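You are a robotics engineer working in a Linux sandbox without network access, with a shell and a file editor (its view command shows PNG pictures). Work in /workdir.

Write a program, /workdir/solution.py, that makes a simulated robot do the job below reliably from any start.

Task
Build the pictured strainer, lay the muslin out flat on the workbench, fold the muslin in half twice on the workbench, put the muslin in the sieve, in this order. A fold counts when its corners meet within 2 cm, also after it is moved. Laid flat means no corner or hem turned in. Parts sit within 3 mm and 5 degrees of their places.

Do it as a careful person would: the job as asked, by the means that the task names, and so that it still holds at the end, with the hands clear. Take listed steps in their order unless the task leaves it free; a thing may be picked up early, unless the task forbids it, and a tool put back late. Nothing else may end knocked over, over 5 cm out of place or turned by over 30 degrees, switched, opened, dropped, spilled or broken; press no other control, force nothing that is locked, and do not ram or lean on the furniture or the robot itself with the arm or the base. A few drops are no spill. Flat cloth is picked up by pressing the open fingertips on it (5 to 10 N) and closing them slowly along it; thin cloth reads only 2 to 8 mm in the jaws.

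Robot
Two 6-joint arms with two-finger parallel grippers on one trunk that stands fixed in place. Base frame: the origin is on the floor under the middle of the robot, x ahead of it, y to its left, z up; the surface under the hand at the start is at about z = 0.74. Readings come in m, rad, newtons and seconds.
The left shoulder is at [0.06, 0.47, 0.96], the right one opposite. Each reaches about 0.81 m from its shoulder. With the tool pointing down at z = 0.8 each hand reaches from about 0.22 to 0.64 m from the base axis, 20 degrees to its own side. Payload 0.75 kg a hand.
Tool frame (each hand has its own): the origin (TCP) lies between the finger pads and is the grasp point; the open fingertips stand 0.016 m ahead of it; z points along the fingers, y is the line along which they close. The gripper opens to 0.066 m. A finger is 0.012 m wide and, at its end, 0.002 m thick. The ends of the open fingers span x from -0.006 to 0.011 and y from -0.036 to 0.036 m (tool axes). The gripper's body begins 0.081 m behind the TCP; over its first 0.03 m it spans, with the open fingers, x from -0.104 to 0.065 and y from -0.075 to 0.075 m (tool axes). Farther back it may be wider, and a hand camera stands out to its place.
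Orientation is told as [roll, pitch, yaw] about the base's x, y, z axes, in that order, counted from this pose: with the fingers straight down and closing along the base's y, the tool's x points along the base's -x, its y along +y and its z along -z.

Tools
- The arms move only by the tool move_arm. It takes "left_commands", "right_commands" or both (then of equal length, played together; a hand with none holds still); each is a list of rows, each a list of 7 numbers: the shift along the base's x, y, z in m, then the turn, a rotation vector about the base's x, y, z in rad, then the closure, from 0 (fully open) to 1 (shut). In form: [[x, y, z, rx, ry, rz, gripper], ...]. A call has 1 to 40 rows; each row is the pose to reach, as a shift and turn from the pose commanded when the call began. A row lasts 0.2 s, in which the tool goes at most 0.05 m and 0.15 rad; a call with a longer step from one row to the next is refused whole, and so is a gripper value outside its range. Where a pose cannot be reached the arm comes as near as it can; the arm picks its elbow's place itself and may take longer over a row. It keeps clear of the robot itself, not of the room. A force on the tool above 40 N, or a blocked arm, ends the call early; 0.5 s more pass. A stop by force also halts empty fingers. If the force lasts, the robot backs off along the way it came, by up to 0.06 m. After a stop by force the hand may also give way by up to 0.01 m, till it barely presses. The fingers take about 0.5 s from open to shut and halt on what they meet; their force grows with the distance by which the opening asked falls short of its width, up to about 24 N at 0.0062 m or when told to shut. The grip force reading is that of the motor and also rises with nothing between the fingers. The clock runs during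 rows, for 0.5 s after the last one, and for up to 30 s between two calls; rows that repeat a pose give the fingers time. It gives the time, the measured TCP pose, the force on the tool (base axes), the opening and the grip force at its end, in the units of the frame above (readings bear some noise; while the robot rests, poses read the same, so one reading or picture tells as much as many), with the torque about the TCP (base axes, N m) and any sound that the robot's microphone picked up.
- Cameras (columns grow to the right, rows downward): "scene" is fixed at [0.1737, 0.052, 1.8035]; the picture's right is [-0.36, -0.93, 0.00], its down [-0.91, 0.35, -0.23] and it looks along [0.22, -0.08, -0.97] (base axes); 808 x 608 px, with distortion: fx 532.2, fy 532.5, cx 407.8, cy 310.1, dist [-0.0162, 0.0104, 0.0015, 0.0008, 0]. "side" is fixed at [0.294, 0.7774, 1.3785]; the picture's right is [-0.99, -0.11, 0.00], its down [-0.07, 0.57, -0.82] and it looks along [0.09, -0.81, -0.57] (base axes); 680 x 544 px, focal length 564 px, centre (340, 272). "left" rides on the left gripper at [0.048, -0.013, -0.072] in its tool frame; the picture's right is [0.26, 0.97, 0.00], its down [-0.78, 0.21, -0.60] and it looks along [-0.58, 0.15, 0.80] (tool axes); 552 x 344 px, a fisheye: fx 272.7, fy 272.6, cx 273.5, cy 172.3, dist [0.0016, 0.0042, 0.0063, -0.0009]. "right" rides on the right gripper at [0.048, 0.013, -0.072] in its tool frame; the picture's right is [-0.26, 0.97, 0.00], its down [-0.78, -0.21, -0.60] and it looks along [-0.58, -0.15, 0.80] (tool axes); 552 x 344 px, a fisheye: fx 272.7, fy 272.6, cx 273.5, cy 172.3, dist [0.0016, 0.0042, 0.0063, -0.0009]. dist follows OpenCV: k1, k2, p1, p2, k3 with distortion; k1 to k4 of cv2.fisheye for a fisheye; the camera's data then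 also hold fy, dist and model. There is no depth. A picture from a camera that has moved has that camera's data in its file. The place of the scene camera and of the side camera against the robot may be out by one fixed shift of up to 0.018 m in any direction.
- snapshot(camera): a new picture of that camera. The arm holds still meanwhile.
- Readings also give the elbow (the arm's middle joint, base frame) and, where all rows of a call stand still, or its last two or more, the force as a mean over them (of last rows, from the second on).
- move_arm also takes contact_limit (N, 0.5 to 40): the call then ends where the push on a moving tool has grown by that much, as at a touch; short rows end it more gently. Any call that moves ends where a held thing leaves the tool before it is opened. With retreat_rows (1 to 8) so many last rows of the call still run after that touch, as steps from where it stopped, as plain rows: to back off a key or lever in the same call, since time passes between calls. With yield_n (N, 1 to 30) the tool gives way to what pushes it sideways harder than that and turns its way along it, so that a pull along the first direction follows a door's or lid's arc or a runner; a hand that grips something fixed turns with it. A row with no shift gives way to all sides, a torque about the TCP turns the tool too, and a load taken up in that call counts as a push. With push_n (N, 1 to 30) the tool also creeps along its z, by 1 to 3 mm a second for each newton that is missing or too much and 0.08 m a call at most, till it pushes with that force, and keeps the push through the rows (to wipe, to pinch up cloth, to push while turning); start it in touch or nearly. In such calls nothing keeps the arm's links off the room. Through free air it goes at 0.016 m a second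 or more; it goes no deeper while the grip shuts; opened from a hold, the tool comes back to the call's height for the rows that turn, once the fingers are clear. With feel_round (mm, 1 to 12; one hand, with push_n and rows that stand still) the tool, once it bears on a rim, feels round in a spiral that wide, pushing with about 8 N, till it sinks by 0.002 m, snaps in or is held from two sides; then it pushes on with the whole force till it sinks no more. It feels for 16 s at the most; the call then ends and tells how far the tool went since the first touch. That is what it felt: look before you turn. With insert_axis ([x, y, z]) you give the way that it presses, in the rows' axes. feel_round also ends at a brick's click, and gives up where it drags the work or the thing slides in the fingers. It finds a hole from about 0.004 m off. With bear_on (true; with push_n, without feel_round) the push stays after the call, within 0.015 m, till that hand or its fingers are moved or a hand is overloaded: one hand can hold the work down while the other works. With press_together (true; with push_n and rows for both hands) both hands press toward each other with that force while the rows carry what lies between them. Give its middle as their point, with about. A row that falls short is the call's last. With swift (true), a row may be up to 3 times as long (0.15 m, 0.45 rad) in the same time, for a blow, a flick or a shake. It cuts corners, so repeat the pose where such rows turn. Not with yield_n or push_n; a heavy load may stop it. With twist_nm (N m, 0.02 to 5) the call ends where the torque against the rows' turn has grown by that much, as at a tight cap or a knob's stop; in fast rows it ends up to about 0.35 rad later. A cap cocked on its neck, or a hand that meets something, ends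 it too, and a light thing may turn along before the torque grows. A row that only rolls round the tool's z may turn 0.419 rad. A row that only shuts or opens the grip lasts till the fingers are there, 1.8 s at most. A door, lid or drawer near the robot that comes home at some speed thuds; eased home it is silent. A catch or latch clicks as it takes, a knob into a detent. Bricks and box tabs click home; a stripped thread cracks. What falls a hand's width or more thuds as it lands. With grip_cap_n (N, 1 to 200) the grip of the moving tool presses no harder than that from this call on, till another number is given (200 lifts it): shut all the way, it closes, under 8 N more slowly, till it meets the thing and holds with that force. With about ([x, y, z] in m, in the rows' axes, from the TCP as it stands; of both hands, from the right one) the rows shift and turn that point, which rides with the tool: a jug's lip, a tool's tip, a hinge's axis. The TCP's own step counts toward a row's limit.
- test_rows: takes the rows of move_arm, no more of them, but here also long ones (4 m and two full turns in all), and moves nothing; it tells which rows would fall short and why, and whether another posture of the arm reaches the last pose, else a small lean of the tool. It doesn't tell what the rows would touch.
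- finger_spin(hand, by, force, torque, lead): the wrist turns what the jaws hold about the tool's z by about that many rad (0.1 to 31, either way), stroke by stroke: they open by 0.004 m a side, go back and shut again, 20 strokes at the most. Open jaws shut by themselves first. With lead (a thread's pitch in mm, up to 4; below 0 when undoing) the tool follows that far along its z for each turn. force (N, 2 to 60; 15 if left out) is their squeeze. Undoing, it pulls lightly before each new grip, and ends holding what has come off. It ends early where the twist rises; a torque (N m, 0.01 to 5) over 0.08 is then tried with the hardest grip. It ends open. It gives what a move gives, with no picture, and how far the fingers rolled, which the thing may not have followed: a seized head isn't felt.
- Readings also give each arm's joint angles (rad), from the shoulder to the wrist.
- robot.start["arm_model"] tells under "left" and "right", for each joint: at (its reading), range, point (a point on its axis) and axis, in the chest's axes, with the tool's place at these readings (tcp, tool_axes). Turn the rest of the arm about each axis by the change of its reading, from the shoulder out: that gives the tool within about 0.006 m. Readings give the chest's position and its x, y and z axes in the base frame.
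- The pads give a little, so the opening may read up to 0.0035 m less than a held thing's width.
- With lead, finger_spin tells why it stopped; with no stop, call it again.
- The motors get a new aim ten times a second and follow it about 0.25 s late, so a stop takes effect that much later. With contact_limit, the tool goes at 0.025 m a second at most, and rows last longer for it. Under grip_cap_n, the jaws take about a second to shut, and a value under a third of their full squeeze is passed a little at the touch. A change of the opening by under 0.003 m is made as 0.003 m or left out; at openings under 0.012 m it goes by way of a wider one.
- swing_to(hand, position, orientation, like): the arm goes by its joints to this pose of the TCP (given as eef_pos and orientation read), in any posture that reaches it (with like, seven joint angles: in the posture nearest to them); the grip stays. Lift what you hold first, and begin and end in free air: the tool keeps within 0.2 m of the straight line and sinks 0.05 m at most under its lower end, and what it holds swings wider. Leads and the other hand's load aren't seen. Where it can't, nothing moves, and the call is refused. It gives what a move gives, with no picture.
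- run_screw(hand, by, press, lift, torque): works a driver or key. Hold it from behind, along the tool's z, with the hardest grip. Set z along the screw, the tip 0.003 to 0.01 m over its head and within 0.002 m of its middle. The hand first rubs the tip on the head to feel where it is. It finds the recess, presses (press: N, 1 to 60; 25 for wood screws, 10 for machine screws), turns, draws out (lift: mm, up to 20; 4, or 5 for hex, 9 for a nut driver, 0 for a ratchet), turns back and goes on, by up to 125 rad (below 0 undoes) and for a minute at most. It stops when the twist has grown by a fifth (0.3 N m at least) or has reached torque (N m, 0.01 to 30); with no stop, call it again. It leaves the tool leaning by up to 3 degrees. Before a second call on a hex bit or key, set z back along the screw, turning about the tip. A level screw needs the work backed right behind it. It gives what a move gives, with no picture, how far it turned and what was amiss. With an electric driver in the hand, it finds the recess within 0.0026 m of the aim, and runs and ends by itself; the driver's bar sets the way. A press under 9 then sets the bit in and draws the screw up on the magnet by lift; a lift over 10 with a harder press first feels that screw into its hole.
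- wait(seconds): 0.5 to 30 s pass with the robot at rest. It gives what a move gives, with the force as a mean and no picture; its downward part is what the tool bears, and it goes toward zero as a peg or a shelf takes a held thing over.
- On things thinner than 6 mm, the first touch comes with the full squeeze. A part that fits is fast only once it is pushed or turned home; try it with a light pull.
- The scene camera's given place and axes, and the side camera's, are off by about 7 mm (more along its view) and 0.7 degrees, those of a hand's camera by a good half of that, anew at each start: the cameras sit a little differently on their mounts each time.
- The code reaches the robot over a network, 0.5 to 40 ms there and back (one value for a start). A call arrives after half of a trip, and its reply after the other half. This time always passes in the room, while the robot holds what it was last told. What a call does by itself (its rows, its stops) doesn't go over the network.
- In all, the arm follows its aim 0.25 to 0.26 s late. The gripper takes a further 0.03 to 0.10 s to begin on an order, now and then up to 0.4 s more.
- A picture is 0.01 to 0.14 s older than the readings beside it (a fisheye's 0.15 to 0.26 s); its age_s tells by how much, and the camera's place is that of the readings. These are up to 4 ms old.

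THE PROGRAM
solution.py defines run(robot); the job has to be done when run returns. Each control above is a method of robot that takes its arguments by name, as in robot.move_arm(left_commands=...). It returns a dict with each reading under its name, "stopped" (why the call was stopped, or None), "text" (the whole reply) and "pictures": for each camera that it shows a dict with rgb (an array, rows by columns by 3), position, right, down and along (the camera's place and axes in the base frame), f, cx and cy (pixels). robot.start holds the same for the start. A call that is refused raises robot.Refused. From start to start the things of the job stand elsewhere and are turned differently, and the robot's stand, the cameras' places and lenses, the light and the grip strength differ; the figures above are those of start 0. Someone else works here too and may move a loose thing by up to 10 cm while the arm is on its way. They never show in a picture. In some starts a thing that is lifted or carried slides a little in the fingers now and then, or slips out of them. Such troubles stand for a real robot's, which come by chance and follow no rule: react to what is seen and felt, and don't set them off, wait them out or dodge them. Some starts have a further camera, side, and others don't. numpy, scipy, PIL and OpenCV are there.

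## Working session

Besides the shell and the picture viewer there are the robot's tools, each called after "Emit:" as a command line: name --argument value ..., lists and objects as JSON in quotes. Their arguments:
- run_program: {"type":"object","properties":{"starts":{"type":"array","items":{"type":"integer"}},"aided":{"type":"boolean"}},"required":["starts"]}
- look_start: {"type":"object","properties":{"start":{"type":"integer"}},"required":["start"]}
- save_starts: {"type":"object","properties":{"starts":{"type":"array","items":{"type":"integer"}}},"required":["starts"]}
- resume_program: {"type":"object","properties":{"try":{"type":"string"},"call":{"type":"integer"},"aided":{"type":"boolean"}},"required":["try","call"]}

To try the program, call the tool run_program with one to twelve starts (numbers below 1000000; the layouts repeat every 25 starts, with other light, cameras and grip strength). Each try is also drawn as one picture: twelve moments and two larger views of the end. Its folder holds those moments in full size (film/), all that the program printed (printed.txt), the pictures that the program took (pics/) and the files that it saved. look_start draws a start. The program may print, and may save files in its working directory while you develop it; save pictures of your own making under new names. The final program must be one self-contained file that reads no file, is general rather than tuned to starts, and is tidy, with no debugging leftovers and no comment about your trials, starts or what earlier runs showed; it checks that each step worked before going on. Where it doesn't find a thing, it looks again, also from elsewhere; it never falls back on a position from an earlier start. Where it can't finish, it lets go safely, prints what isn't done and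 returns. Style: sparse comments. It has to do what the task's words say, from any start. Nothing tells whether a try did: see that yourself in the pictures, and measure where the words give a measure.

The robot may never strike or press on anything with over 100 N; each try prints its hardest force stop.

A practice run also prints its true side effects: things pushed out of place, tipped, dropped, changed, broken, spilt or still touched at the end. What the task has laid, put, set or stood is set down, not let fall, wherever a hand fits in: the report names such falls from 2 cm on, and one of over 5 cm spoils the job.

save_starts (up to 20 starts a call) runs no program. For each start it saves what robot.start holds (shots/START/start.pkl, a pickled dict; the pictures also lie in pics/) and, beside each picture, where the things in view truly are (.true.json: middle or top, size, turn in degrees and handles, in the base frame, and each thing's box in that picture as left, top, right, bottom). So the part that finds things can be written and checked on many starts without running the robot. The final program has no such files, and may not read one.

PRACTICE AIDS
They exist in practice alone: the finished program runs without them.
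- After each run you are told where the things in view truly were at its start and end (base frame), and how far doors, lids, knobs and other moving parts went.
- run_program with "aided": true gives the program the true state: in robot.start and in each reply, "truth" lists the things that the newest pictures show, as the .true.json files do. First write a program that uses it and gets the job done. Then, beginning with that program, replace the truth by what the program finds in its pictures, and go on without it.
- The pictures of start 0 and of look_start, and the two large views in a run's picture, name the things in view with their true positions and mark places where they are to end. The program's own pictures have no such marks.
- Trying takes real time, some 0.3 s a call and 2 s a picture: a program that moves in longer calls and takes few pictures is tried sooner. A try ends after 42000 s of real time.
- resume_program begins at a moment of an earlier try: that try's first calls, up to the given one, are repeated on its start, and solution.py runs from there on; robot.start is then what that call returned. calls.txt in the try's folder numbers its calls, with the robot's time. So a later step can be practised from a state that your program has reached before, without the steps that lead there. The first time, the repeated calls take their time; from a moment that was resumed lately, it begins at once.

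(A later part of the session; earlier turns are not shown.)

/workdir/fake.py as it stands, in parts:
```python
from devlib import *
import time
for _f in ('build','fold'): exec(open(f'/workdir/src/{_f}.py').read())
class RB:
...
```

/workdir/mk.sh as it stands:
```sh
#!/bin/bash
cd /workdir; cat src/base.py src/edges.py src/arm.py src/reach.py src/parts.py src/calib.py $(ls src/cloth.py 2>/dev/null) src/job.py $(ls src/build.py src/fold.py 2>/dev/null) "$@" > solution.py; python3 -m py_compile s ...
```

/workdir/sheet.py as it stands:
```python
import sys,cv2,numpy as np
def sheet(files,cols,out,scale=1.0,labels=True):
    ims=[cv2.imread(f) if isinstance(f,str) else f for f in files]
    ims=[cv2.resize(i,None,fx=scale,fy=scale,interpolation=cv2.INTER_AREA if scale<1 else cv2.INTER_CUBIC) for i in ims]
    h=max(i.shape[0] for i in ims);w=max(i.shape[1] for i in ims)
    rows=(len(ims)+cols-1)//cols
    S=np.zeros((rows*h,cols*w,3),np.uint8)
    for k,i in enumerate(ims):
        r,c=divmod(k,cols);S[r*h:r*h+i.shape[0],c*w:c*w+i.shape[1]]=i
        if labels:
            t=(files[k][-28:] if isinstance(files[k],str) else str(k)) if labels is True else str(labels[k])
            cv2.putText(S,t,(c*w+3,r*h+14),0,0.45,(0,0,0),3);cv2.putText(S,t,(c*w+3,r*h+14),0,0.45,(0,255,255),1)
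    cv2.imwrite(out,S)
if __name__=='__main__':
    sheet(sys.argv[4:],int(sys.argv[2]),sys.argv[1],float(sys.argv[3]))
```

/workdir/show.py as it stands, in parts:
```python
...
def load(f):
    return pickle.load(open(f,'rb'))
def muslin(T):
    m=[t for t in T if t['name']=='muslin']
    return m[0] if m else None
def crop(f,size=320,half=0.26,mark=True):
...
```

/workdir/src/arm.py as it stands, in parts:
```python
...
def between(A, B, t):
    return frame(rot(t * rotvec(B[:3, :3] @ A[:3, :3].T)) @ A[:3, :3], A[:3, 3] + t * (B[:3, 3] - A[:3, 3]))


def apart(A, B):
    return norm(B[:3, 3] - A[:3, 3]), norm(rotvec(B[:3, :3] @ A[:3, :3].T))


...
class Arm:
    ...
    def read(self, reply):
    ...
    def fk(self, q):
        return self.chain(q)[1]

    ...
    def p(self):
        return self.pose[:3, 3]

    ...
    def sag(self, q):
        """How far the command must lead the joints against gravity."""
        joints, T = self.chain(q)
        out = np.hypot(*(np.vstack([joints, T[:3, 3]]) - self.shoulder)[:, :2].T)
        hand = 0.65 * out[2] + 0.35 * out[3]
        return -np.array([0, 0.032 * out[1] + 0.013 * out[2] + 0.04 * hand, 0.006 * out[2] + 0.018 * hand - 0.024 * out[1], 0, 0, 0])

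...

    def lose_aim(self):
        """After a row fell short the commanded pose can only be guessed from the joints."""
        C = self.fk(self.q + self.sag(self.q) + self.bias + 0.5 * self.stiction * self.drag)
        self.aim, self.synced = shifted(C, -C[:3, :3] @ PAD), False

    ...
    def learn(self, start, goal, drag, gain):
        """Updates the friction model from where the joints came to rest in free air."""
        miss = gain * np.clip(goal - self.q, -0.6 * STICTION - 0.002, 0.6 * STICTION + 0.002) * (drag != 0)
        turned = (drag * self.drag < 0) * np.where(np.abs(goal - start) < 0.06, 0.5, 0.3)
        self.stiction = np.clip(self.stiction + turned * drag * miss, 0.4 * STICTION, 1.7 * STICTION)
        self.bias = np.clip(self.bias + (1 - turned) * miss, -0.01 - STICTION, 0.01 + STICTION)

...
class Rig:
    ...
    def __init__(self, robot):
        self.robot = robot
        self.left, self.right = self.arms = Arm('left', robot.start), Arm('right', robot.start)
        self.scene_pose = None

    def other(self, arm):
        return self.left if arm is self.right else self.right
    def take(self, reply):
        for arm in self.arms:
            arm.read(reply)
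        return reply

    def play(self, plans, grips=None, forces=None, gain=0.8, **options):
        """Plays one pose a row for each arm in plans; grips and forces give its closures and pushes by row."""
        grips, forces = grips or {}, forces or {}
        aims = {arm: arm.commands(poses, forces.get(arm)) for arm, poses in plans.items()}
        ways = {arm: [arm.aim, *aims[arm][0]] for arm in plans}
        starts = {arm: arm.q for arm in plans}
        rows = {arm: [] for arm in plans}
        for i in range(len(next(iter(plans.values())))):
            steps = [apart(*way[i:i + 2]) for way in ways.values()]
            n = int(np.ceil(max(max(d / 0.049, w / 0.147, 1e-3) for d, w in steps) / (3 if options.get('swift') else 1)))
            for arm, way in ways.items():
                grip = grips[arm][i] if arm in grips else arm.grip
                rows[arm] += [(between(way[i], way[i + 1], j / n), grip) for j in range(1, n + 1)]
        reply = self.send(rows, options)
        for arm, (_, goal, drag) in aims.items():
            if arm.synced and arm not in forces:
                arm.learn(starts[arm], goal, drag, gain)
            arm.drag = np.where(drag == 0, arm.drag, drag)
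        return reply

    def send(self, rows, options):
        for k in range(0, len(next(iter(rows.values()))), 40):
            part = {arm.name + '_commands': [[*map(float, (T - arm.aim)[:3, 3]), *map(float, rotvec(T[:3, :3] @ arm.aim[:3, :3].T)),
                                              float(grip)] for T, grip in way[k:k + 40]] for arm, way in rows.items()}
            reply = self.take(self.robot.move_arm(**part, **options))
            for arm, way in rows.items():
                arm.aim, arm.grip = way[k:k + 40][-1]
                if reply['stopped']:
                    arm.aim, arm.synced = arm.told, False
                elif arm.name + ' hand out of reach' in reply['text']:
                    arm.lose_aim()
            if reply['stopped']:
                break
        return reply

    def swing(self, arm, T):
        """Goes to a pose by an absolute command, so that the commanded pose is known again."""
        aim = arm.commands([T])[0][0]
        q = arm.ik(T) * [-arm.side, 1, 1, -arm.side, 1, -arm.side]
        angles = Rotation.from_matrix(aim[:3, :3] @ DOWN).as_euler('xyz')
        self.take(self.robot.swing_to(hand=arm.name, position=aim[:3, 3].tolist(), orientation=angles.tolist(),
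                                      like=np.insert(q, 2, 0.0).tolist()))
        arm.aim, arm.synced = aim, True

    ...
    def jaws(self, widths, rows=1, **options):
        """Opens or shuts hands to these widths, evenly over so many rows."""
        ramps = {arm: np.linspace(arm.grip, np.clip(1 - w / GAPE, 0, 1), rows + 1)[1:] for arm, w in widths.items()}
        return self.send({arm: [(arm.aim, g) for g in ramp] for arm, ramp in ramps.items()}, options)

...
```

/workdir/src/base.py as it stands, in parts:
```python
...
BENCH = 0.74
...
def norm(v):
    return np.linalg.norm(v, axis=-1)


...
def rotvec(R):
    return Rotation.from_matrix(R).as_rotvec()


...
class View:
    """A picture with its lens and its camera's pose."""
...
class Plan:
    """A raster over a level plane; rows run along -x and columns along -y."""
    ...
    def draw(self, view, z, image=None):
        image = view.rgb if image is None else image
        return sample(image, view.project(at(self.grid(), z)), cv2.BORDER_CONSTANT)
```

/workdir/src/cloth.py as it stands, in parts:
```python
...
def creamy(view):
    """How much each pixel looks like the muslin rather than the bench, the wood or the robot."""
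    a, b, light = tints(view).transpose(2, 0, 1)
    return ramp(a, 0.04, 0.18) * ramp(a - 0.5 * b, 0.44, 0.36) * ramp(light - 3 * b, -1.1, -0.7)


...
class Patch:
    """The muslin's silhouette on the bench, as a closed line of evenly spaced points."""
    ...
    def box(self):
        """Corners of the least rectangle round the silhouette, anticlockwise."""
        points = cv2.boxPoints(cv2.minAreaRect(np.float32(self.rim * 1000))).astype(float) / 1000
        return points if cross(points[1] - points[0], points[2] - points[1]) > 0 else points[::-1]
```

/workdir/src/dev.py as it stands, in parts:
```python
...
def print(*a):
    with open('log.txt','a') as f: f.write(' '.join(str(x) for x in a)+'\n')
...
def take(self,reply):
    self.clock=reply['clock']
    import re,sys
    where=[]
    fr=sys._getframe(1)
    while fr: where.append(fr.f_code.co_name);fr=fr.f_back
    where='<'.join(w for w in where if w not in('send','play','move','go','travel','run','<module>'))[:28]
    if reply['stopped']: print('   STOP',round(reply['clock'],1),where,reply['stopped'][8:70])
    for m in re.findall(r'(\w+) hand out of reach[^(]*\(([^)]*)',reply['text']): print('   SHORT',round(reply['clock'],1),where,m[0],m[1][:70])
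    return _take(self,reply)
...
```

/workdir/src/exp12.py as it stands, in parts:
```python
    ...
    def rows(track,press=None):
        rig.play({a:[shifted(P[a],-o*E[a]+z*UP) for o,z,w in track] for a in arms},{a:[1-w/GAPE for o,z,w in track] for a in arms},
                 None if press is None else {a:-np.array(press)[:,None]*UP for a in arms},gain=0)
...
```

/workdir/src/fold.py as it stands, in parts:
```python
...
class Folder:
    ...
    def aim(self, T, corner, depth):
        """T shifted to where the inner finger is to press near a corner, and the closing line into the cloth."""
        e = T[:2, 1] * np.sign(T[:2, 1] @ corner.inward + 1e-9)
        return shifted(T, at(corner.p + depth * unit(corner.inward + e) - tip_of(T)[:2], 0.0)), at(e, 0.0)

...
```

View /workdir/v/a.png

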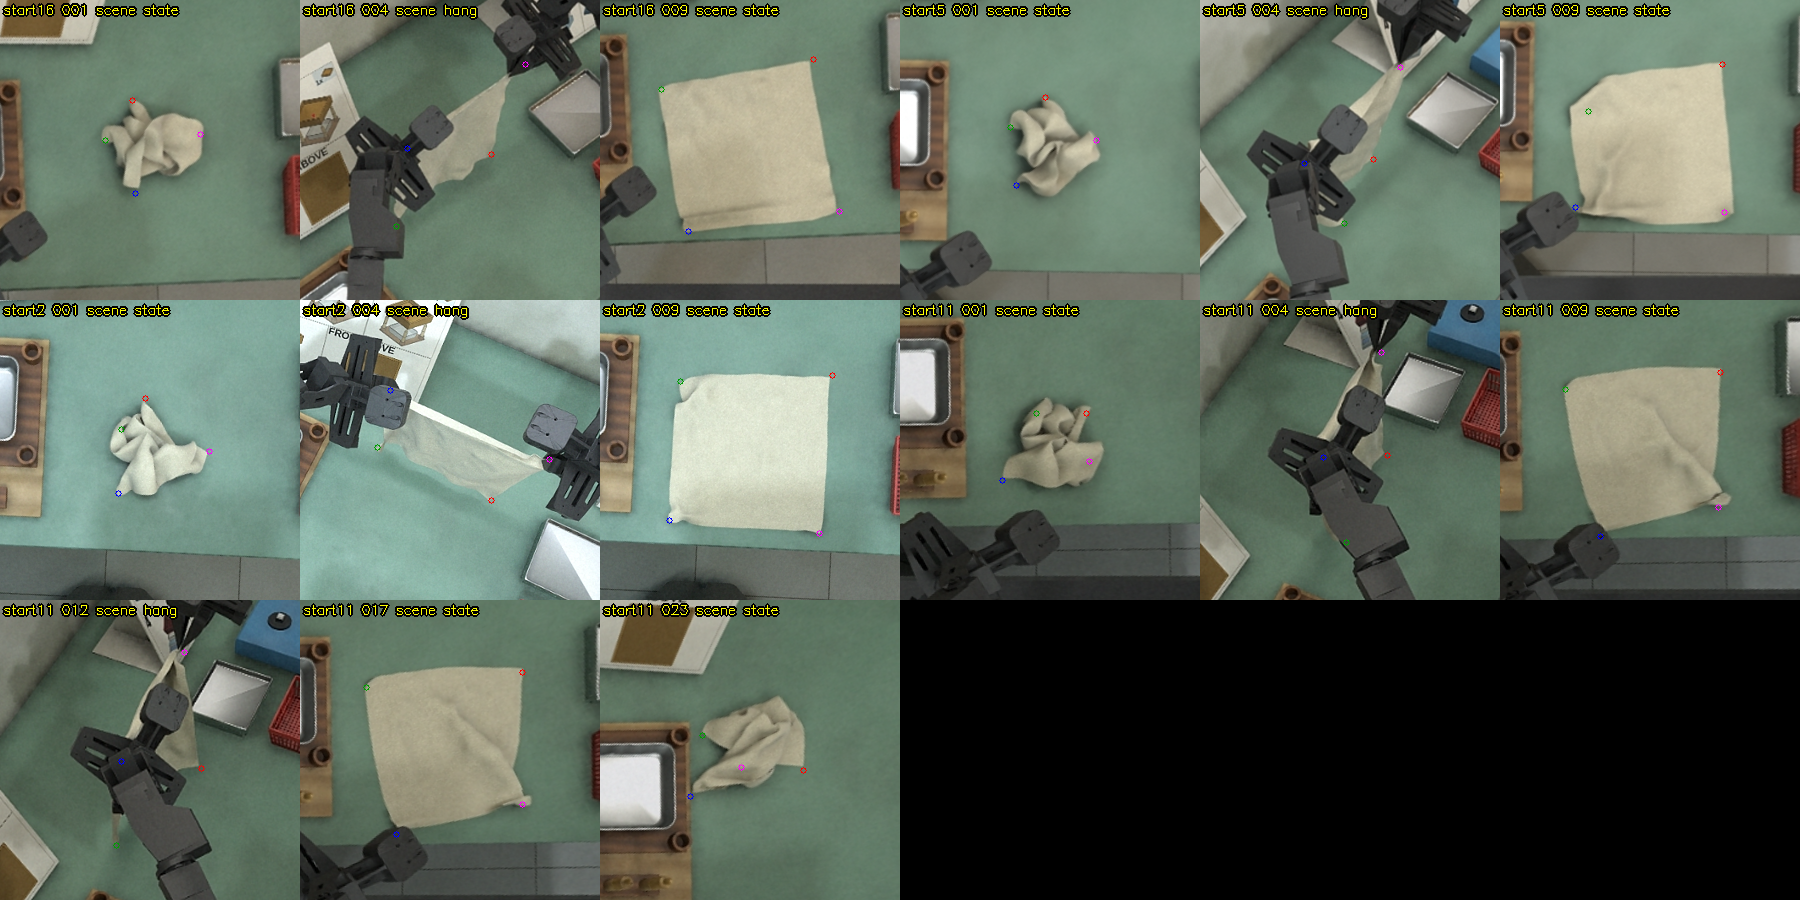

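```bash
cd /workdir && cat > t25.py <<'P'
import glob,re,pickle
from show import *
best={}
for d in sorted(glob.glob('runs/*')):
    m=re.search(r'start(\d+)',d)
    if not m: continue
    n=int(m[1])%25
    for f in sorted(glob.glob(d+'/snap*.pkl'))[:2]:
        try: cam,tag,pic,T=load(f)
        except Exception: continue
        mm=muslin(T)
        if cam=='scene' and mm and mm.get('lies_open',1)<0.35 and 'state' in pic and pic['state']['right']['pose'][1,3]<-0.45:
            best[n]=f
print(sorted(best))
print(muslin(load(best[0])[3]))
ims=[crop(best[n],270,0.11)[0] for n in sorted(best)]
sheet(ims,7,'v/a.png',1.0,[str(n) for n in sorted(best)])
pickle.dump(best,open('heaps.pkl','wb'))
P
python3 t25.py
```

```text
[0, 1, 2, 3, 4, 5, 6, 7, 8, 9, 10, 11, 13, 14, 16, 20, 21, 24]
{'name': 'muslin', 'centre': [0.435, -0.242, 0.758], 'corners': [[0.38, -0.327, 0.75], [0.414, -0.341, 0.741], [0.518, -0.207, 0.741], [0.368, -0.155, 0.742]], 'top_z': 0.791, 'own_corners': [[0.53, -0.269, 0.742], [0.497, -0.192, 0.741], [0.368, -0.155, 0.742], [0.414, -0.341, 0.741]], 'lies_open': 0.26}
```

View /workdir/v/a.png

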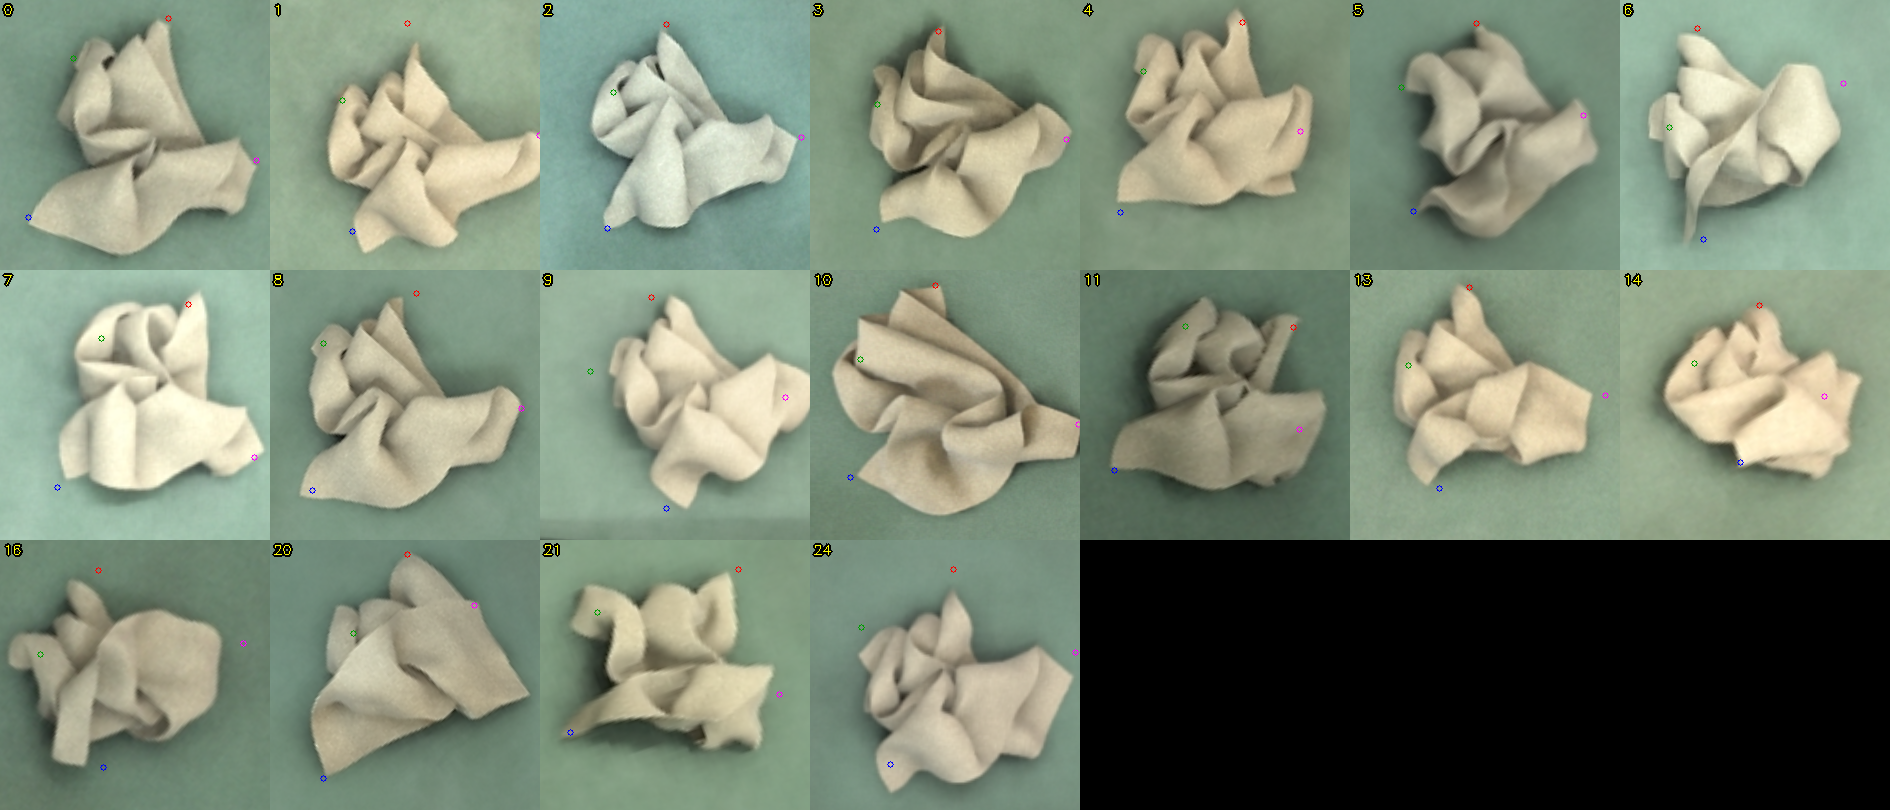

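```bash
cd /workdir && grep -h -m3 -A1 "out of reach" runs/023_start0/log.txt | cut -c1-500 | head -8; grep -rh "STOP" runs/02*/log.txt | cut -c1-140 | sort | uniq | head -8; cat runs/024_start2/calls.txt | sed -n 8,14p | cut -c1-300; cat > t26.py <<'P'
import glob,pickle
from show import *
for s in ('edges','arm','reach','parts','calib','cloth'): exec(open(f'/workdir/src/{s}.py').read())
for f in sorted(glob.glob('runs/02[014]*/snap*.pkl')):
    cam,tag,pic,T=load(f);m=muslin(T)
    if cam=='scene' and m and m.get('lies_open',0)>0.92 and tag in('state','cycle'):
        v=View(pic);v.pose=pic['pose'];c=np.array(m['centre'][:2]);pl=Plan(c-.18,c+.18,.001)
        mask=pl.draw(v,BENCH+.002,creamy(v))>.5;lab,n=ndimage.label(mask);mask=lab==lab[180,180];p=Patch(pl,mask);b=p.box();oc=np.array(m['own_corners'])
        print(f[5:],m['lies_open'],round(np.sqrt(p.area/m['lies_open']),4),(norm(b-np.roll(b,1,0))[:2]*1000).round(),(norm(oc-np.roll(oc,1,0))*1000).round(),((oc[:,2]-BENCH)*1000).round())
P
python3 t26.py | awk 'NR%2' | head -20
```

```text
together clock: 9.8 | left_eef_pos: [0.3801, -0.0628, 1.0031] | left_orientation: [-0.159, -0.349, -1.164] | left_force: [-6.5, 9.0, -1.8] | left_wrist_torque: [-0.19, 0.01, -0.02] | left_width: 0.0 | left_gripper_force: 18.9 | left_joint angles: [0.958, 0.937, 0.0, 0.297, 0.225, 1.595, -0.194] | left_elbow: [0.219, 0.243, 1.089] | left hand out of reach, approached as far as the arm can: row 6 (row 6: the arm is stretched; short by 0.023 m an 
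   L [ 0.3801 -0.0628  1.0031] R [ 0.3809 -0.2531  1.0109]
   STOP 130.8 stopped in row 3 (right hand): the held thing left the tool; the commanded pose is now the measured one
   STOP 149.9 pinch<_run_code<_run_module_ in row 6 (right hand): the force on the tool passed its limit 
   STOP 15.0 pinch<flatten<_run_code<_run in row 7 (left hand): the held thing left the tool; the comman
   STOP 16.1 pinch<flatten<_run_code<_run in row 7 (left hand): the force on the tool passed its limit a
   STOP 170.0 stopped in row 2 (left hand): the force on the tool passed its limit at 48 N (the readings are from after the stop) (hand on t
   STOP 192.6 stopped in row 12 (left hand): the force on the tool passed its limit at 40 N (the readings are from after the stop); the comm
   STOP 196.5 stopped in row 26 (left hand): the force on the tool passed its limit at 40 N (the readings are from after the stop); the comm
   STOP 198.8 stopped in row 9 (left hand): the force on the tool passed its limit at 40 N (the readings are from after the stop); the comma
8 12.3 s move_arm
9 15.0 s move_arm
10 19.1 s move_arm
11 19.1 s snapshot
12 19.2 s snapshot
13 22.9 s move_arm
14 24.4 s move_arm
024_start16/snap009.pkl 0.94 0.2776 [276. 276.] [267. 268. 251. 264.] [1. 2. 1. 5.]
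024_start16/snap014.pkl 0.96 0.2772 [277. 278.] [264. 267. 257. 266.] [1. 3. 2. 5.]
024_start16/snap049.pkl 0.94 0.2987 [344. 359.] [265. 265. 263. 256.] [ 6.  3. -5.  5.]
024_start2/snap010.pkl 0.95 0.2735 [271. 273.] [275. 263. 241. 261.] [ 1.  8. 10.  9.]
024_start2/snap018.pkl 0.95 0.2754 [275. 273.] [267. 260. 255. 266.] [ 1. 11. 10.  7.]
024_start2/snap024.pkl 0.94 0.2745 [272. 270.] [261. 265. 255. 264.] [ 1. 11. 10.  3.]
024_start2/snap030.pkl 0.93 0.2751 [271. 268.] [266. 259. 261. 258.] [ 1. 11.  8.  1.]
024_start2/snap042.pkl 0.93 0.2739 [273. 270.] [258. 264. 262. 258.] [ 1. 11.  8.  1.]
```

```bash
cd /workdir && cat src/parts.py src/edges.py | head -360
```

```text
BOARD = BENCH + 0.008
SOCKET, SOCKET_TOP = 0.0884, 0.0293
SOCKET_FLOOR = 0.006
LEG, LEG_BODY, LEG_RADIUS = 0.125, 0.1073, 0.01
SIEVE, SIEVE_TALL, SIEVE_WALL, MESH = 0.1065, 0.048, 0.009, 0.024
FIXED = (0, 1)
ROOM = Plan([0.16, -0.8], [0.84, 0.8], 0.004)


def level(x, z=0.0):
    return frame(rotz(x[2]), [x[0], x[1], z])


def flat(T):
    return np.array([T[0, 3], T[1, 3], heading(T[:, 0])])


def stand_outline():
    hole, ring = circle([SOCKET, SOCKET, SOCKET_TOP], 0.0105, RISE), circle([SOCKET, SOCKET, SOCKET_TOP], 0.0168, RISE)
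    ring.out *= -1
    rings = [o.moved(quarter(k)) for k in range(4) for o in (hole, ring)]
    return Outline.join(rings + [square(0.1061, 0.0046, RISE, 0.035, 16), square(0.0702, 0.0463, RIDGE, 0.022, 16)])


def board_outline():
    u, w, z = 0.156, 0.2365, 0.0102
    rack = [[-0.1465, 0.058, z], [-0.1465, -0.178, z], [-0.1065, -0.178, z], [-0.1065, 0.058, z]]
    return Outline.join([line([-u, -w, 0], [-u, w, 0], [-1, 0, 0], STEP, 30), line([-u, -w, 0], [u, -w, 0], [0, -1, 0], STEP, 24),
                         line([u, -w, 0], [u, 0, 0], [1, 0, 0], STEP, 16), line([-u, w, 0], [0.07 - u, w, 0], [0, 1, 0], STEP, 12),
                         line(rack[0], rack[1], [-1, 0, 0], RISE, 20), line(rack[1], rack[2], [0, -1, 0], RISE, 5),
                         line(rack[2], rack[3], [1, 0, 0], RISE, 20), line(rack[3], rack[0], [0, 1, 0], RISE, 5)])


def sieve_outline(eye):
    """Edges of a sieve that stands on the origin, as seen from an eye."""
    parts, inner = [], SIEVE - SIEVE_WALL
    for k in range(4):
        out = apply(inv(quarter(k)), eye)[0]
        edges = [(SIEVE, SIEVE_TALL), (inner, SIEVE_TALL)] + [(SIEVE - 0.001, 0.0)] * int(out > SIEVE + 0.04)
        edges += [(inner, MESH)] * int(out < inner - 0.08)
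        parts += [line([half, 0.005 - half, z], [half, half - 0.005, z], [1, 0, 0], STEP, 30).moved(quarter(k)) for half, z in edges]
    return Outline.join(parts)


def leg_outline(eye, buried=0.0):
    """Edges of a leg that stands on the origin, as seen from an eye: its sides, its top and its foot."""
    lines = []
    for radius, low, high, n in ((LEG_RADIUS, buried + 0.003, 0.058, 22), (LEG_RADIUS, 0.072, 0.103, 20), (0.005, 0.109, 0.117, 8)):
        for s in (-1, 1):
            out = at(toward(heading(eye) + s * np.arccos(min(radius / norm(eye[:2]), 1))), 0.0)
            lines.append(line(radius * out + low * UP, radius * out + high * UP, out, STEP, n))
    top, foot = circle(LEG_BODY * UP, LEG_RADIUS, STEP, 48), circle(np.zeros(3), LEG_RADIUS, RISE, 64)
    foot.out *= -1
    top = top[top.out[:, :2] @ unit(eye[:2]) > (-0.6 if eye[2] > LEG_BODY + 0.02 else 0.2)]
    return Outline.join(lines[:4]), Outline.join([top, *lines[4:]]), foot[(foot.out[:, :2] @ unit(eye[:2]) < -0.35) & (buried == 0)]


def fit_leg(view, leg, pivot, shift, slide, tilt, buried=0.0):
    """A leg's pose near a guess, searched by shifts, slides along its axis and tilts about a point on it; and the share seen."""
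    hidden, mid, top = fingers(view), frame(np.eye(3), pivot * UP), frame(np.eye(3), LEG_BODY * UP)

    def edges():
        return leg_outline(apply(inv(leg), view.eye), buried)

    def scan(outline, moves):
        score = sweep(view, inv(view.pose) @ leg @ np.array(moves), outline, hidden)
        return leg @ moves[np.argmax(score - 0.015 * np.abs(np.linspace(-1, 1, len(moves))))]

    grid = [(shift[0], 0.001), (shift[1], 0.001), FIXED, (tilt[0], 0.02), (tilt[1], 0.02), FIXED]
    sigma = [0.005, 0.005, 1e-4, tilt[0] + 0.01, tilt[1] + 0.01, 1e-4]
    leg = settle_on(view, edges()[0].moved(inv(mid)), leg @ mid, sigma, grid, hidden, (5, 3, 2))[0] @ inv(mid)
    leg = scan(edges()[1], [frame(np.eye(3), d * UP) for d in np.arange(-slide, slide, 0.0003)])
    if not buried:
        axis = unit(np.cross(UP, apply(inv(leg), view.eye)))
        leg = scan(edges()[2], [top @ nudge([0, 0, 0, *(a * axis)]) @ inv(top) for a in np.arange(-0.07, 0.07, 0.002)])
    T, seen = settle_on(view, Outline.join(edges()).moved(inv(mid)), leg @ mid, [0.002] * 3 + [0.02, 0.02, 1e-4], [FIXED] * 6, hidden, (3, 2))
    return T @ inv(mid), seen


def cover(view, points, mask=None):
    """Adds the hull of some points to a mask."""
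    mask = np.zeros((view.h, view.w), np.uint8) if mask is None else mask
    hull = cv2.convexHull(np.clip(view.project(points), -3000, 3000).astype(np.int32))
    cv2.fillConvexPoly(mask, hull, 1)
    cv2.polylines(mask, [hull], True, 1, 5)
    return mask


def leg_hull(T):
    return apply(T, np.vstack([circle(z * UP, LEG_RADIUS + 0.001, STEP, 12).points for z in (0, 0.06, LEG)]))


def settle_on(view, outline, T, sigma, grid, hidden=None, reaches=(4, 3, 2)):
    """Pose of an outline near T, and the share of its edges in view that agree. The search starts from a grid of nudges."""
    axes = [np.arange(-span, span + 1e-9, step) for span, step in grid]
    x = np.stack(np.meshgrid(*axes), -1).reshape(-1, 6)
    poses = np.tile(np.eye(4), (len(x), 1, 1))
    poses[:, :3, :3], poses[:, :3, 3] = rot(x[:, 3:]), x[:, :3]
    base = inv(view.pose) @ T
    best = x[np.argmax(sweep(view, base @ poses, outline[::2], hidden))]
    x, _, found = refine([(view, outline, hidden, lambda x: base @ nudge(x))], best, sigma, reaches)
    px, _, visible = trace(view, base @ nudge(x), outline)
    if hidden is not None:
        visible &= sample(hidden, px[None])[0] == 0
    return T @ nudge(x), len(found[0][0]) / max(visible.sum(), 0.25 * len(outline))


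STAND_EDGES, BOARD_EDGES = stand_outline(), board_outline()


def tints(view):
    """Redness, blueness and brightness of each pixel, counted from those of the green bench."""
    if not hasattr(view, 'tint'):
        log = np.log(cv2.GaussianBlur(view.rgb.astype(np.float32), (0, 0), 0.8) + 8)
        t = np.dstack([log[..., 0] - log[..., 1], log[..., 2] - log[..., 1], log[..., 1]])
        green = (t[..., 0] + t[..., 1] < -0.17) & (t[..., 0] < -0.05) & (t[..., 1] < 0.05) & (t[..., 2] > 4.0)
        view.tint = t - (np.median(t[green], 0) if green.sum() > 500 else np.float32([-0.2, -0.14, 5.0]))
    return view.tint


def ramp(value, low, high):
    return np.clip((value - low) / (high - low), 0, 1)


def disc_mean(image, inner, outer):
    n = int(outer / ROOM.step) + 1
    r = np.hypot(*np.mgrid[-n:n + 1, -n:n + 1]) * ROOM.step
    kernel = ((r >= inner) & (r <= outer)).astype(np.float32)
    return cv2.filter2D(image.astype(np.float32), -1, kernel / kernel.sum(), borderType=cv2.BORDER_CONSTANT)


def peak(score):
    return ROOM.world(np.unravel_index(np.argmax(score), score.shape)[::-1])


def locate(view, outline, guess, z, span, turn, hidden=None, step=0.003):
    """Level pose of an outline near a guess, and the share of its edges that were seen."""
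    shifts, turns = np.arange(-span, span + 1e-6, step), np.arange(-turn, turn + 1e-6, step * 10)
    grid = np.stack(np.meshgrid(shifts, shifts, turns), -1).reshape(-1, 3) + guess
    poses = np.tile(frame(np.eye(3), z * UP), (len(grid), 1, 1))
    poses[:, :3, :3], poses[:, :2, 3] = rot(grid[:, 2:] * UP), grid[:, :2]
    eye = inv(view.pose)
    best = grid[np.argmax(sweep(view, eye @ poses, outline[::3], hidden))]
    x, _, found = refine([(view, outline, hidden, lambda x: eye @ level(best + x, z))], np.zeros(3), [0.01, 0.01, 0.1], (3, 2, 2))
    return level(best + x, z), len(found[0][0]) / len(outline)


def upright(T):
    """The same square with its axes nearest to the robot's."""
    x = flat(T)
    return level([x[0], x[1], wrap(x[2], np.pi / 2)], T[2, 3])


def find_stand(view):
    a, b, _ = ROOM.draw(view, BOARD + 0.03, tints(view)).transpose(2, 0, 1)
    steel = ramp(a, 0.05, 0.1) * ramp(a, 0.3, 0.24) * ramp(b, -0.05, 0.02)
    wood = ramp(a, 0.24, 0.3) * ramp(b, -0.5, -0.35)
    guess = peak(disc_mean(steel, 0, 0.06) * disc_mean(wood, 0.085, 0.12))
    T, seen = locate(view, STAND_EDGES, [*guess, 0], BOARD, 0.021, np.pi / 4)
    return upright(T), seen


def find_sieve(view, z=BOARD):
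    a, b, _ = ROOM.draw(view, z + 0.035, tints(view)).transpose(2, 0, 1)
    straw = ramp(a, 0.22, 0.3) * ramp(b, -0.22, -0.32) * ramp(b, -0.85, -0.7)
    guess = peak(disc_mean(straw, 0, 0.11) - 0.5 * disc_mean(straw, 0.14, 0.16))
    T = level([*guess, 0], z)
    for span, turn in ((0.021, np.pi / 4), (0.012, 0.06)):
        T, seen = locate(view, sieve_outline(apply(inv(T), view.eye)), flat(T), z, span, turn, step=span / 7)
    return upright(T), seen


RISE, RIDGE, STEP = 0, 1, 2


class Outline:
    """Points on a thing's edges, each with the edge's direction, its outward side and its look."""

    def __init__(self, points, along, out, kind):
        self.points = np.asarray(points, float)
        self.along = np.broadcast_to(along, self.points.shape).astype(float)
        self.out = np.broadcast_to(out, self.points.shape).astype(float)
        self.kind = np.broadcast_to(kind, len(self.points)).copy()

    def __len__(self):
        return len(self.points)

    def __getitem__(self, keep):
        return Outline(self.points[keep], self.along[keep], self.out[keep], self.kind[keep])

    def moved(self, T):
        return Outline(apply(T, self.points), self.along @ T[:3, :3].T, self.out @ T[:3, :3].T, self.kind)

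    @staticmethod
    def join(parts):
        return Outline(*(np.concatenate([getattr(o, k) for o in parts]) for k in ('points', 'along', 'out', 'kind')))


def circle(centre, radius, kind, n=24):
    a = np.arange(n) * 2 * np.pi / n
    out = at(toward(a).T, 0.0)
    return Outline(np.asarray(centre) + radius * out, np.cross(UP, out), out, kind)


def line(a, b, out, kind, n=20):
    a, b = np.asarray(a, float), np.asarray(b, float)
    return Outline(a + ((np.arange(n) + 0.5) / n)[:, None] * (b - a), unit(b - a), out, kind)


def quarter(k):
    return frame(rotz(k * np.pi / 2), np.zeros(3))


def square(half, z, kind, trim=0.0, n=20):
    side = line([half, trim - half, z], [half, half - trim, z], [1, 0, 0], kind, n)
    return Outline.join([side.moved(quarter(k)) for k in range(4)])


def shade(view):
    """The picture in smoothed log colour, so that edges count alike in light and shadow."""
    if not hasattr(view, 'log'):
        view.log = np.log(cv2.GaussianBlur(view.rgb.astype(np.float32), (0, 0), 0.7) + 24)
    return view.log


def trace(view, T, outline):
    """Pixels and outward picture normals of an outline whose pose in the camera is T."""
    q = apply(T, outline.points)
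    px = view.lens(q)
    t = unit(view.lens(q + 1e-3 * outline.along @ T[:3, :3].T) - px)
    n = t[:, ::-1] * [1, -1]
    side = np.sum((view.lens(q + 1e-3 * outline.out @ T[:3, :3].T) - px) * n, -1)
    return px, n * np.where(side < 0, -1, 1)[:, None], view.inside(px, 3) & (q[:, 2] > 0.01)


def response(view, px, n, kind, offsets):
    """How well each offset along the normals looks like the edge's kind."""
    t = n[:, ::-1] * [1, -1]

    def colour(shift):
        where = px[:, None] + (offsets + shift)[None, :, None] * n[:, None]
        return sum(sample(shade(view), where + s * t[:, None]) for s in (-1.0, 0.0, 1.0)) / 3

    step = colour(1.0) - colour(-1.0)
    out = np.where((kind == RISE)[:, None], step[..., :2].mean(-1),
                   np.sqrt(np.mean(step ** 2, -1) + 4 * np.var(step, -1)))
    if np.any(kind == RIDGE):
        mid = colour(0.0)[..., 1:].mean(-1)
        ridge = mid - 0.5 * (colour(-2.2) + colour(2.2))[..., 1:].mean(-1)
        out = np.where((kind == RIDGE)[:, None], ridge, out)
    return np.maximum(out, 0.0)


def match(view, T, outline, reach, hidden=None):
    """Nearest edges in the picture: the kept model points, their pixels, normals and weights."""
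    px, n, ok = trace(view, T, outline)
    if hidden is not None:
        ok &= sample(hidden, px[None])[0] == 0
    if not ok.any():
        return outline.points[ok], px[ok], n[ok], np.zeros(0)
    outline, px, n = outline[ok], px[ok], n[ok]
    offsets = np.arange(-reach - 0.5, reach + 0.51, 0.5)
    r = response(view, px, n, outline.kind, offsets)
    peak = (r[:, 1:-1] >= r[:, :-2]) & (r[:, 1:-1] >= r[:, 2:])
    best = 1 + np.argmax(np.sqrt(r[:, 1:-1]) * peak * np.exp(-0.4 * (offsets[1:-1] / reach) ** 2), 1)
    i = np.arange(len(px))
    a, b, c = r[i, best - 1], r[i, best], r[i, best + 1]
    shift = offsets[best] + 0.25 * np.clip((c - a) / np.maximum(2 * b - a - c, 1e-6), -1, 1)
    weight = np.clip((b - 0.02) / 0.1, 0, 1) * peak.any(1)
    ok = weight > 0
    return outline.points[ok], (px + shift[:, None] * n)[ok], n[ok], weight[ok]


def misfit(view, T, found):
    points, px, n, _ = found
    return np.sum((view.lens(apply(T, points)) - px) * n, -1)


def nudge(x):
    return frame(rot(x[3:6]), x[:3])


def solve(residual, x, sigma, weight, scale, rounds=4):
    """Robust Gauss-Newton steps with a prior of spread sigma about zero; gives x and its covariance."""
    x, prior = np.array(x, float), np.diag(1 / np.asarray(sigma, float) ** 2)
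    for _ in range(rounds):
        r = residual(x)
        J = np.stack([(residual(x + d) - r) / 1e-6 for d in np.eye(len(x)) * 1e-6], -1)
        w = weight / (1 + (r / scale) ** 2) ** 2
        H = J.T @ (J * w[:, None]) + prior
        x -= np.linalg.solve(H, J.T @ (w * r) + prior @ x)
    return x, inv(H)


def refine(sights, x, sigma, reaches=(5, 3, 2)):
    """Fits x to edges. A sight is (view, outline, hidden mask, function of x giving the outline's pose in the camera).

    Gives x, its covariance, and for each sight the matches that agree with the fit.
    """
    for reach in reaches:
        found = [match(view, pose(x), outline, reach, hidden) for view, outline, hidden, pose in sights]

        def residual(y):
            return np.concatenate([misfit(s[0], s[3](y), f) for s, f in zip(sights, found)])

        x, cov = solve(residual, x, sigma, np.concatenate([f[3] for f in found]), 0.4 * reach + 0.2, 3)
    good = [np.abs(misfit(s[0], s[3](x), f)) < 1.0 for s, f in zip(sights, found)]
    return x, cov, [tuple(a[g] for a in f) for f, g in zip(found, good)]


def sweep(view, poses, outline, hidden=None):
    """Edge scores of an outline for many poses in the camera."""
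    if not hasattr(view, 'slopes'):
        soft = cv2.GaussianBlur(shade(view), (0, 0), 1.3)
        grey = soft[..., :2].mean(-1)
        blue = soft[..., 1:].mean(-1)
        ridge = cv2.GaussianBlur(np.maximum(blue - cv2.GaussianBlur(blue, (0, 0), 2.5), 0), (0, 0), 0.8)
        layers = (grey, soft[..., 0] - soft[..., 1], soft[..., 2] - soft[..., 1])
        view.slopes = np.dstack([cv2.Sobel(c, -1, *d) / 4 for c in layers for d in ((1, 0), (0, 1))] + [ridge])
    slopes = view.slopes if hidden is None else view.slopes * (hidden == 0)[..., None]
    slopes = [np.ascontiguousarray(slopes[..., :4]), np.ascontiguousarray(slopes[..., 4:])]
    scores = []
    for k in range(0, len(poses), 500):
        T = np.asarray(poses[k:k + 500])
        turn = T[:, :3, :3].transpose(0, 2, 1)
        q = outline.points @ turn + T[:, None, :3, 3]
        px = view.lens(q)
        n = unit(view.lens(q + 1e-3 * outline.along @ turn) - px)[..., ::-1] * [1, -1]
        n *= np.sign(np.sum((view.lens(q + 1e-3 * outline.out @ turn) - px) * n, -1))[..., None]
        s = np.dstack([sample(layer, px, cv2.BORDER_CONSTANT) for layer in slopes])
        sx, sy, nx, ny = s[..., 0:6:2], s[..., 1:6:2], n[..., :1], n[..., 1:]
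        across, lengthwise = sx * nx + sy * ny, np.abs(sx * ny - sy * nx)
        r = np.where(outline.kind == RISE, across[..., 0] - 0.5 * lengthwise[..., 0], norm(across) - norm(lengthwise))
        r = np.where(outline.kind == RIDGE, 1.5 * s[..., 6], r)
        scores.append(np.clip(r, -0.03, 0.12).mean(1))
    return np.concatenate(scores)


def fingers(view):
    """Mask of the black, colourless parts of the robot in a picture."""
    rgb = cv2.GaussianBlur(view.rgb, (0, 0), 1.0).astype(np.float32)
    top = rgb.max(-1)
    dark = ((top < 85) & (rgb[..., 0] - rgb[..., 2] < 4 + 0.12 * top)).astype(np.uint8)
    labels, n = ndimage.label(cv2.morphologyEx(dark, cv2.MORPH_OPEN, np.ones((3, 3), np.uint8)))
    big = np.bincount(labels.ravel()) > 2500
    big[0] = False
    return cv2.dilate(big[labels].astype(np.uint8), np.ones((9, 9), np.uint8))
```

```bash
cd /workdir && cp -r src src_v1 && python3 - <<'P'
import re
s=open('src/arm.py').read()
a=s.index("    def play(self");b=s.index("    def swing(self")
s=s[:a]+'''    def play(self, plans, grips=None, forces=None, gain=0.8, **options):
        """Plays one pose a row for each arm in plans; grips and forces give its closures and pushes by row."""
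        grips, forces = grips or {}, forces or {}
        aims = {arm: arm.commands(poses, forces.get(arm)) for arm, poses in plans.items()}
        starts = {arm: arm.q for arm in plans}
        reply = self.send({arm: list(zip(aims[arm][0], grips.get(arm, [arm.grip] * len(plans[arm])))) for arm in plans}, **options)
        for arm, (_, goal, drag) in aims.items():
            free = gain and arm not in forces and not self.halted
            if free and arm.synced:
                arm.learn(starts[arm], goal, drag, gain)
            arm.drag = np.where(drag == 0, arm.drag, drag)
            if free and not arm.synced and np.all(drag[:3] != 0):
                arm.guess_aim(1.0)
        return reply

    def send(self, rows, dogged=False, swift=False):
        """Commands rows of pose and closure. It goes on after a row that falls short, and when dogged after a stop too."""
        done, count, mishaps = 0, len(next(iter(rows.values()))), 0
        while done < count:
            part, owners = {arm: [(arm.aim, arm.grip)] for arm in rows}, []
            for i in range(done, count):
                steps = [apart(part[arm][-1][0], rows[arm][i][0]) for arm in rows]
                n = int(np.ceil(max(max(d / 0.049, w / 0.147, 1e-3) for d, w in steps) / (3 if swift else 1)))
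                if len(owners) + n > 40:
                    break
                for arm, way in part.items():
                    way += [(between(way[-1][0], rows[arm][i][0], j / n), rows[arm][i][1]) for j in range(1, n + 1)]
                owners += [i] * n
            commands = {arm.name + '_commands': [[*map(float, (T - arm.aim)[:3, 3]), *map(float, rotvec(T[:3, :3] @ arm.aim[:3, :3].T)),
                                                  float(grip)] for T, grip in way[1:]] for arm, way in part.items()}
            reply = self.take(self.robot.move_arm(**commands, **({'swift': True} if swift else {})))
            short = [arm for arm in rows if arm.name + ' hand out of reach' in reply['text']]
            self.halted = bool(reply['stopped'] or short)
            row = self.halted and re.search(r'row (\\d+)', reply['stopped'] or reply['text'].split('out of reach')[1])
            last = min(int(row[1]), len(owners)) if row else len(owners)
            for arm, way in part.items():
                arm.aim, arm.grip = way[last]
                if reply['stopped']:
                    arm.aim, arm.synced = arm.told, False
                elif arm in short:
                    arm.guess_aim(0.5)
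            done, mishaps = owners[last - 1] + 1, mishaps + self.halted
            if mishaps > 8 or (reply['stopped'] and not dogged):
                break
        return reply

'''+s[b:]
s=s.replace('''    def lose_aim(self):
        """After a row fell short the commanded pose can only be guessed from the joints."""
        C = self.fk(self.q + self.sag(self.q) + self.bias + 0.5 * self.stiction * self.drag)''','''    def guess_aim(self, stuck):
        """After a stop or a row that fell short, the commanded pose can only be guessed from the joints."""
        C = self.fk(self.q + self.sag(self.q) + self.bias + stuck * self.stiction * self.drag)''')
s=s.replace("for arm, ramp in ramps.items()}, options)","for arm, ramp in ramps.items()}, **options)")
s=s.replace("        self.scene_pose = None\n\n    def other","        self.scene_pose, self.halted = None, False\n\n    def other")
open('src/arm.py','w').write(s)
s=open('src/base.py').read()
s=s.replace("import time\n","import re\n")
open('src/base.py','w').write(s)
P
grep -n "time\.\|contact_limit\|grip_cap\|\.send(\|\.press(\|\.settle(\|\.hold(" src/{base,edges,arm,reach,parts,calib,cloth,job,build,fold}.py; cat src/calib.py; cat fake.py t24.py
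```

```text
src/arm.py:196:        reply = self.send({arm: list(zip(aims[arm][0], grips.get(arm, [arm.grip] * len(plans[arm])))) for arm in plans}, **options)
src/arm.py:288:        return self.send({arm: [(arm.aim, g) for g in ramp] for arm, ramp in ramps.items()}, **options)


BOARD_FROM_STAND = level([-0.035, 0.1205, 0.0])
VANTAGES = [(-0.16, 0.30, 0.24, 0.0), (-0.10, 0.18, 0.31, -0.5), (-0.25, 0.16, 0.26, 0.3), (-0.27, -0.02, 0.33, -0.4),
            (-0.15, -0.06, 0.27, 0.3), (-0.07, 0.04, 0.36, -0.6), (-0.16, 0.09, 0.25, 0.7), (-0.23, 0.26, 0.36, 0.2)]


def finger_outline(width):
    parts = []
    for s in (-1, 1):
        y, z = s * width / 2, TIP - 0.003
        parts += [line([-0.0019, y, z], [0.0067, y, z], [0, 0, 1], RISE, 10),
                  line([-0.0033, y, z - 0.002], [-0.0094, y, z - 0.036], [-1, 0, 0], RISE, 24),
                  line([0.0082, y - s * 0.0016, z - 0.002], [0.0135, y + s * 0.0067, z - 0.025], [1, 0, 0], RISE, 20)]
    return Outline.join(parts)


def peer(arm, eye, target, turn=0.0):
    """Pose whose camera, at eye or as near to it as the arm gets, has the target just beyond the fingertips."""
    eye = np.array(eye, float)
    for _ in range(30):
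        R = rotz(arm.bearing(eye) + turn) @ DOWN
        gaze, want = R @ unit([-0.35, 0.1 * arm.side, 0.93]), unit(target - eye)
        R = rot(unit(np.cross(gaze, want)) * np.arccos(np.clip(gaze @ want, -1, 1))) @ R
        T = frame(R, eye - R @ arm.mount[:3, 3])
        if arm.reaches(T, 0.08):
            break
        eye[:2] -= 0.015 * toward(arm.bearing(eye))
    return T


def resect(view, outline, pose, span):
    """The camera's true pose from an outline whose pose is known, searching over turns of up to span."""
    hidden, first = fingers(view), inv(view.pose) @ pose
    tilts, rolls = np.arange(-span, span + 1e-6, 0.011), np.arange(-0.66 * span, 0.67 * span, 0.03)
    turns = np.tile(np.eye(4), (len(tilts) ** 2 * len(rolls), 1, 1))
    turns[:, :3, :3] = rot(np.stack(np.meshgrid(tilts, tilts, rolls), -1).reshape(-1, 3))
    first = turns[np.argmax(sweep(view, turns @ first, outline[::2], hidden))] @ first
    x, _, found = refine([(view, outline, hidden, lambda x: nudge(x) @ first)], np.zeros(6), [0.02] * 3 + [0.1] * 3, (6, 4, 3, 2, 2))
    return nudge(x) @ first


def see_fingers(views, arm):
    """Edges of the open fingers in some of the hand's pictures."""
    outline, first = finger_outline(arm.width), inv(arm.nominal)
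    r = np.arange(-0.011, 0.0111, 0.001)
    shifts = np.tile(np.eye(4), (len(r) ** 2 * len(r[::2]), 1, 1))
    shifts[:, :3, 3] = np.stack(np.meshgrid(r, r, r[::2]), -1).reshape(-1, 3)
    first = shifts[np.argmax(sum(sweep(view, shifts @ first, outline[::3]) for view in views))] @ first
    sights = [(view, outline, None, lambda x: nudge(x) @ first) for view in views]
    return list(zip(views, refine(sights, np.zeros(6), [0.003] * 3 + [0.006] * 3, (8, 5, 3, 2))[2]))


class Survey:
    """Fits the joints' errors and the cameras' mounts to what the cameras see of the stand, the board and the fingers."""

    SPREAD = np.r_[np.tile([0.012] * 3 + [0.04] * 3 + [0.003, 0.003, 0.005] + [0.006] * 3, 2),
                   [0.02, 0.02, 0.03] * 2, [0.012] * 3 + [0.013] * 3]

    def __init__(self, rig, scene, stand):
        self.rig, self.x, self.sights = rig, np.zeros(36), []
        board, _ = locate(scene, BOARD_EDGES, flat(stand @ BOARD_FROM_STAND), BOARD, 0, 0)
        self.first, self.nominal = (flat(stand), flat(board)), scene.pose
        for k, outline in enumerate((STAND_EDGES, BOARD_EDGES)):
            self.add(scene, inv(scene.pose) @ self.part(k, self.x), outline, lambda x, k=k: inv(self.scene(x)) @ self.part(k, x))

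    def part(self, k, x):
        return level(self.first[k] + x[24 + 3 * k:27 + 3 * k], BOARD)

    def scene(self, x):
        return self.nominal @ nudge(x[30:])

    def own(self, arm, x):
        return x[:12] if arm.side > 0 else x[12:24]

    def mount(self, arm, x):
        return arm.nominal @ nudge(self.own(arm, x)[6:])

    def add(self, view, T, outline, pose):
        found = match(view, T, outline, 1.5, fingers(view))
        good = np.abs(misfit(view, T, found)) < 1.0
        self.sights.append((view, tuple(a[good] for a in found), pose))

    def observe(self, arm, span):
        """Takes a picture with a hand's camera; gives it if the stand was recognised."""
        view, q = self.rig.look(arm), arm.q
        stand, board = self.part(0, self.x), self.part(1, self.x)
        T = resect(view, Outline.join([STAND_EDGES, BOARD_EDGES.moved(inv(stand) @ board)]), stand, span)
        found = match(view, T, STAND_EDGES, 1.5, fingers(view))
        if np.sum(np.abs(misfit(view, T, found)) < 0.7) < 0.33 * len(STAND_EDGES):
            return None
        for k, outline in enumerate((STAND_EDGES, BOARD_EDGES)):
            self.add(view, T @ inv(stand) @ self.part(k, self.x), outline,
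                     lambda x, k=k: inv(arm.fk(q + self.own(arm, x)[:6]) @ self.mount(arm, x)) @ self.part(k, x))
        return view

    def fit(self, rounds):
        def residual(x):
            return np.concatenate([misfit(view, pose(x), found) for view, found, pose in self.sights])

        weight = np.concatenate([found[3] for _, found, _ in self.sights]) / 12
        for scale in (50, 4)[:rounds]:
            self.x, _ = solve(residual, self.x, self.SPREAD, weight, scale, 2)
        for arm in self.rig.arms:
            arm.errors, arm.mount = self.own(arm, self.x)[:6], self.mount(arm, self.x)
        self.rig.scene_pose = self.scene(self.x)
        return np.median(np.abs(residual(self.x)))

    def calibrate(self, arm):
        views = []
        for u, w, h, turn in VANTAGES:
            stand = self.part(0, self.x)
            eye = apply(stand, [u, w * arm.side, h])
            self.rig.go(arm, peer(arm, eye, apply(stand, [0, 0, 0.02]), turn * arm.side), step=0.048)
            view = self.observe(arm, 0.14 if len(views) < 2 else 0.07)
            if view is not None:
                views.append(view)
                if len(views) < 3:
                    self.fit(1)
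        if len(views) < 5:
            return False
        for view, found in see_fingers(views[::2], arm):
            self.sights.append((view, found, lambda x: inv(self.mount(arm, x))))
        return self.fit(2) < 1.5
from devlib import *
import time
for _f in ('build','fold'): exec(open(f'/workdir/src/{_f}.py').read())
class RB:
    def __init__(s,n): s.start=pickle.load(open(f'shots/{n}/start.pkl','rb'))
def fake(n):
    job=Job(RB(n));T=named(truth0(n));st=T['drip stand'];job.stand=level([*st['centre'][:2],np.radians(wrap(st['yaw']+90,90))],BOARD);job.board=job.stand@BOARD_FROM_STAND
    job.built=True
    for a in job.rig.arms: a.q=a.ik(job.rest(a))
    return job,T
from fake import *
for n in (16,20,14,11,5,2):
    job,T=fake(n);job.built=False
    f=Folder(job);L,R=job.rig.arms;c=np.array(T['muslin']['own_corners'])[:,:2];m=c.mean(0)
    t=time.time()
    try:
        g=f.grasps({L:Corner(c[2],unit(m-c[2])),R:Corner(c[3],unit(m-c[3]))},f.ahead,.026)
        print(n,[(np.round(yaw_and_tilt(P)[0],2),yaw_and_tilt(P)[1].round(2)) for P,e in g.values()],round(arms_gap(L,g[L][0],R,g[R][0]),3),round(time.time()-t,2))
    except Failure as e: print(n,e,f.hands.why)
```

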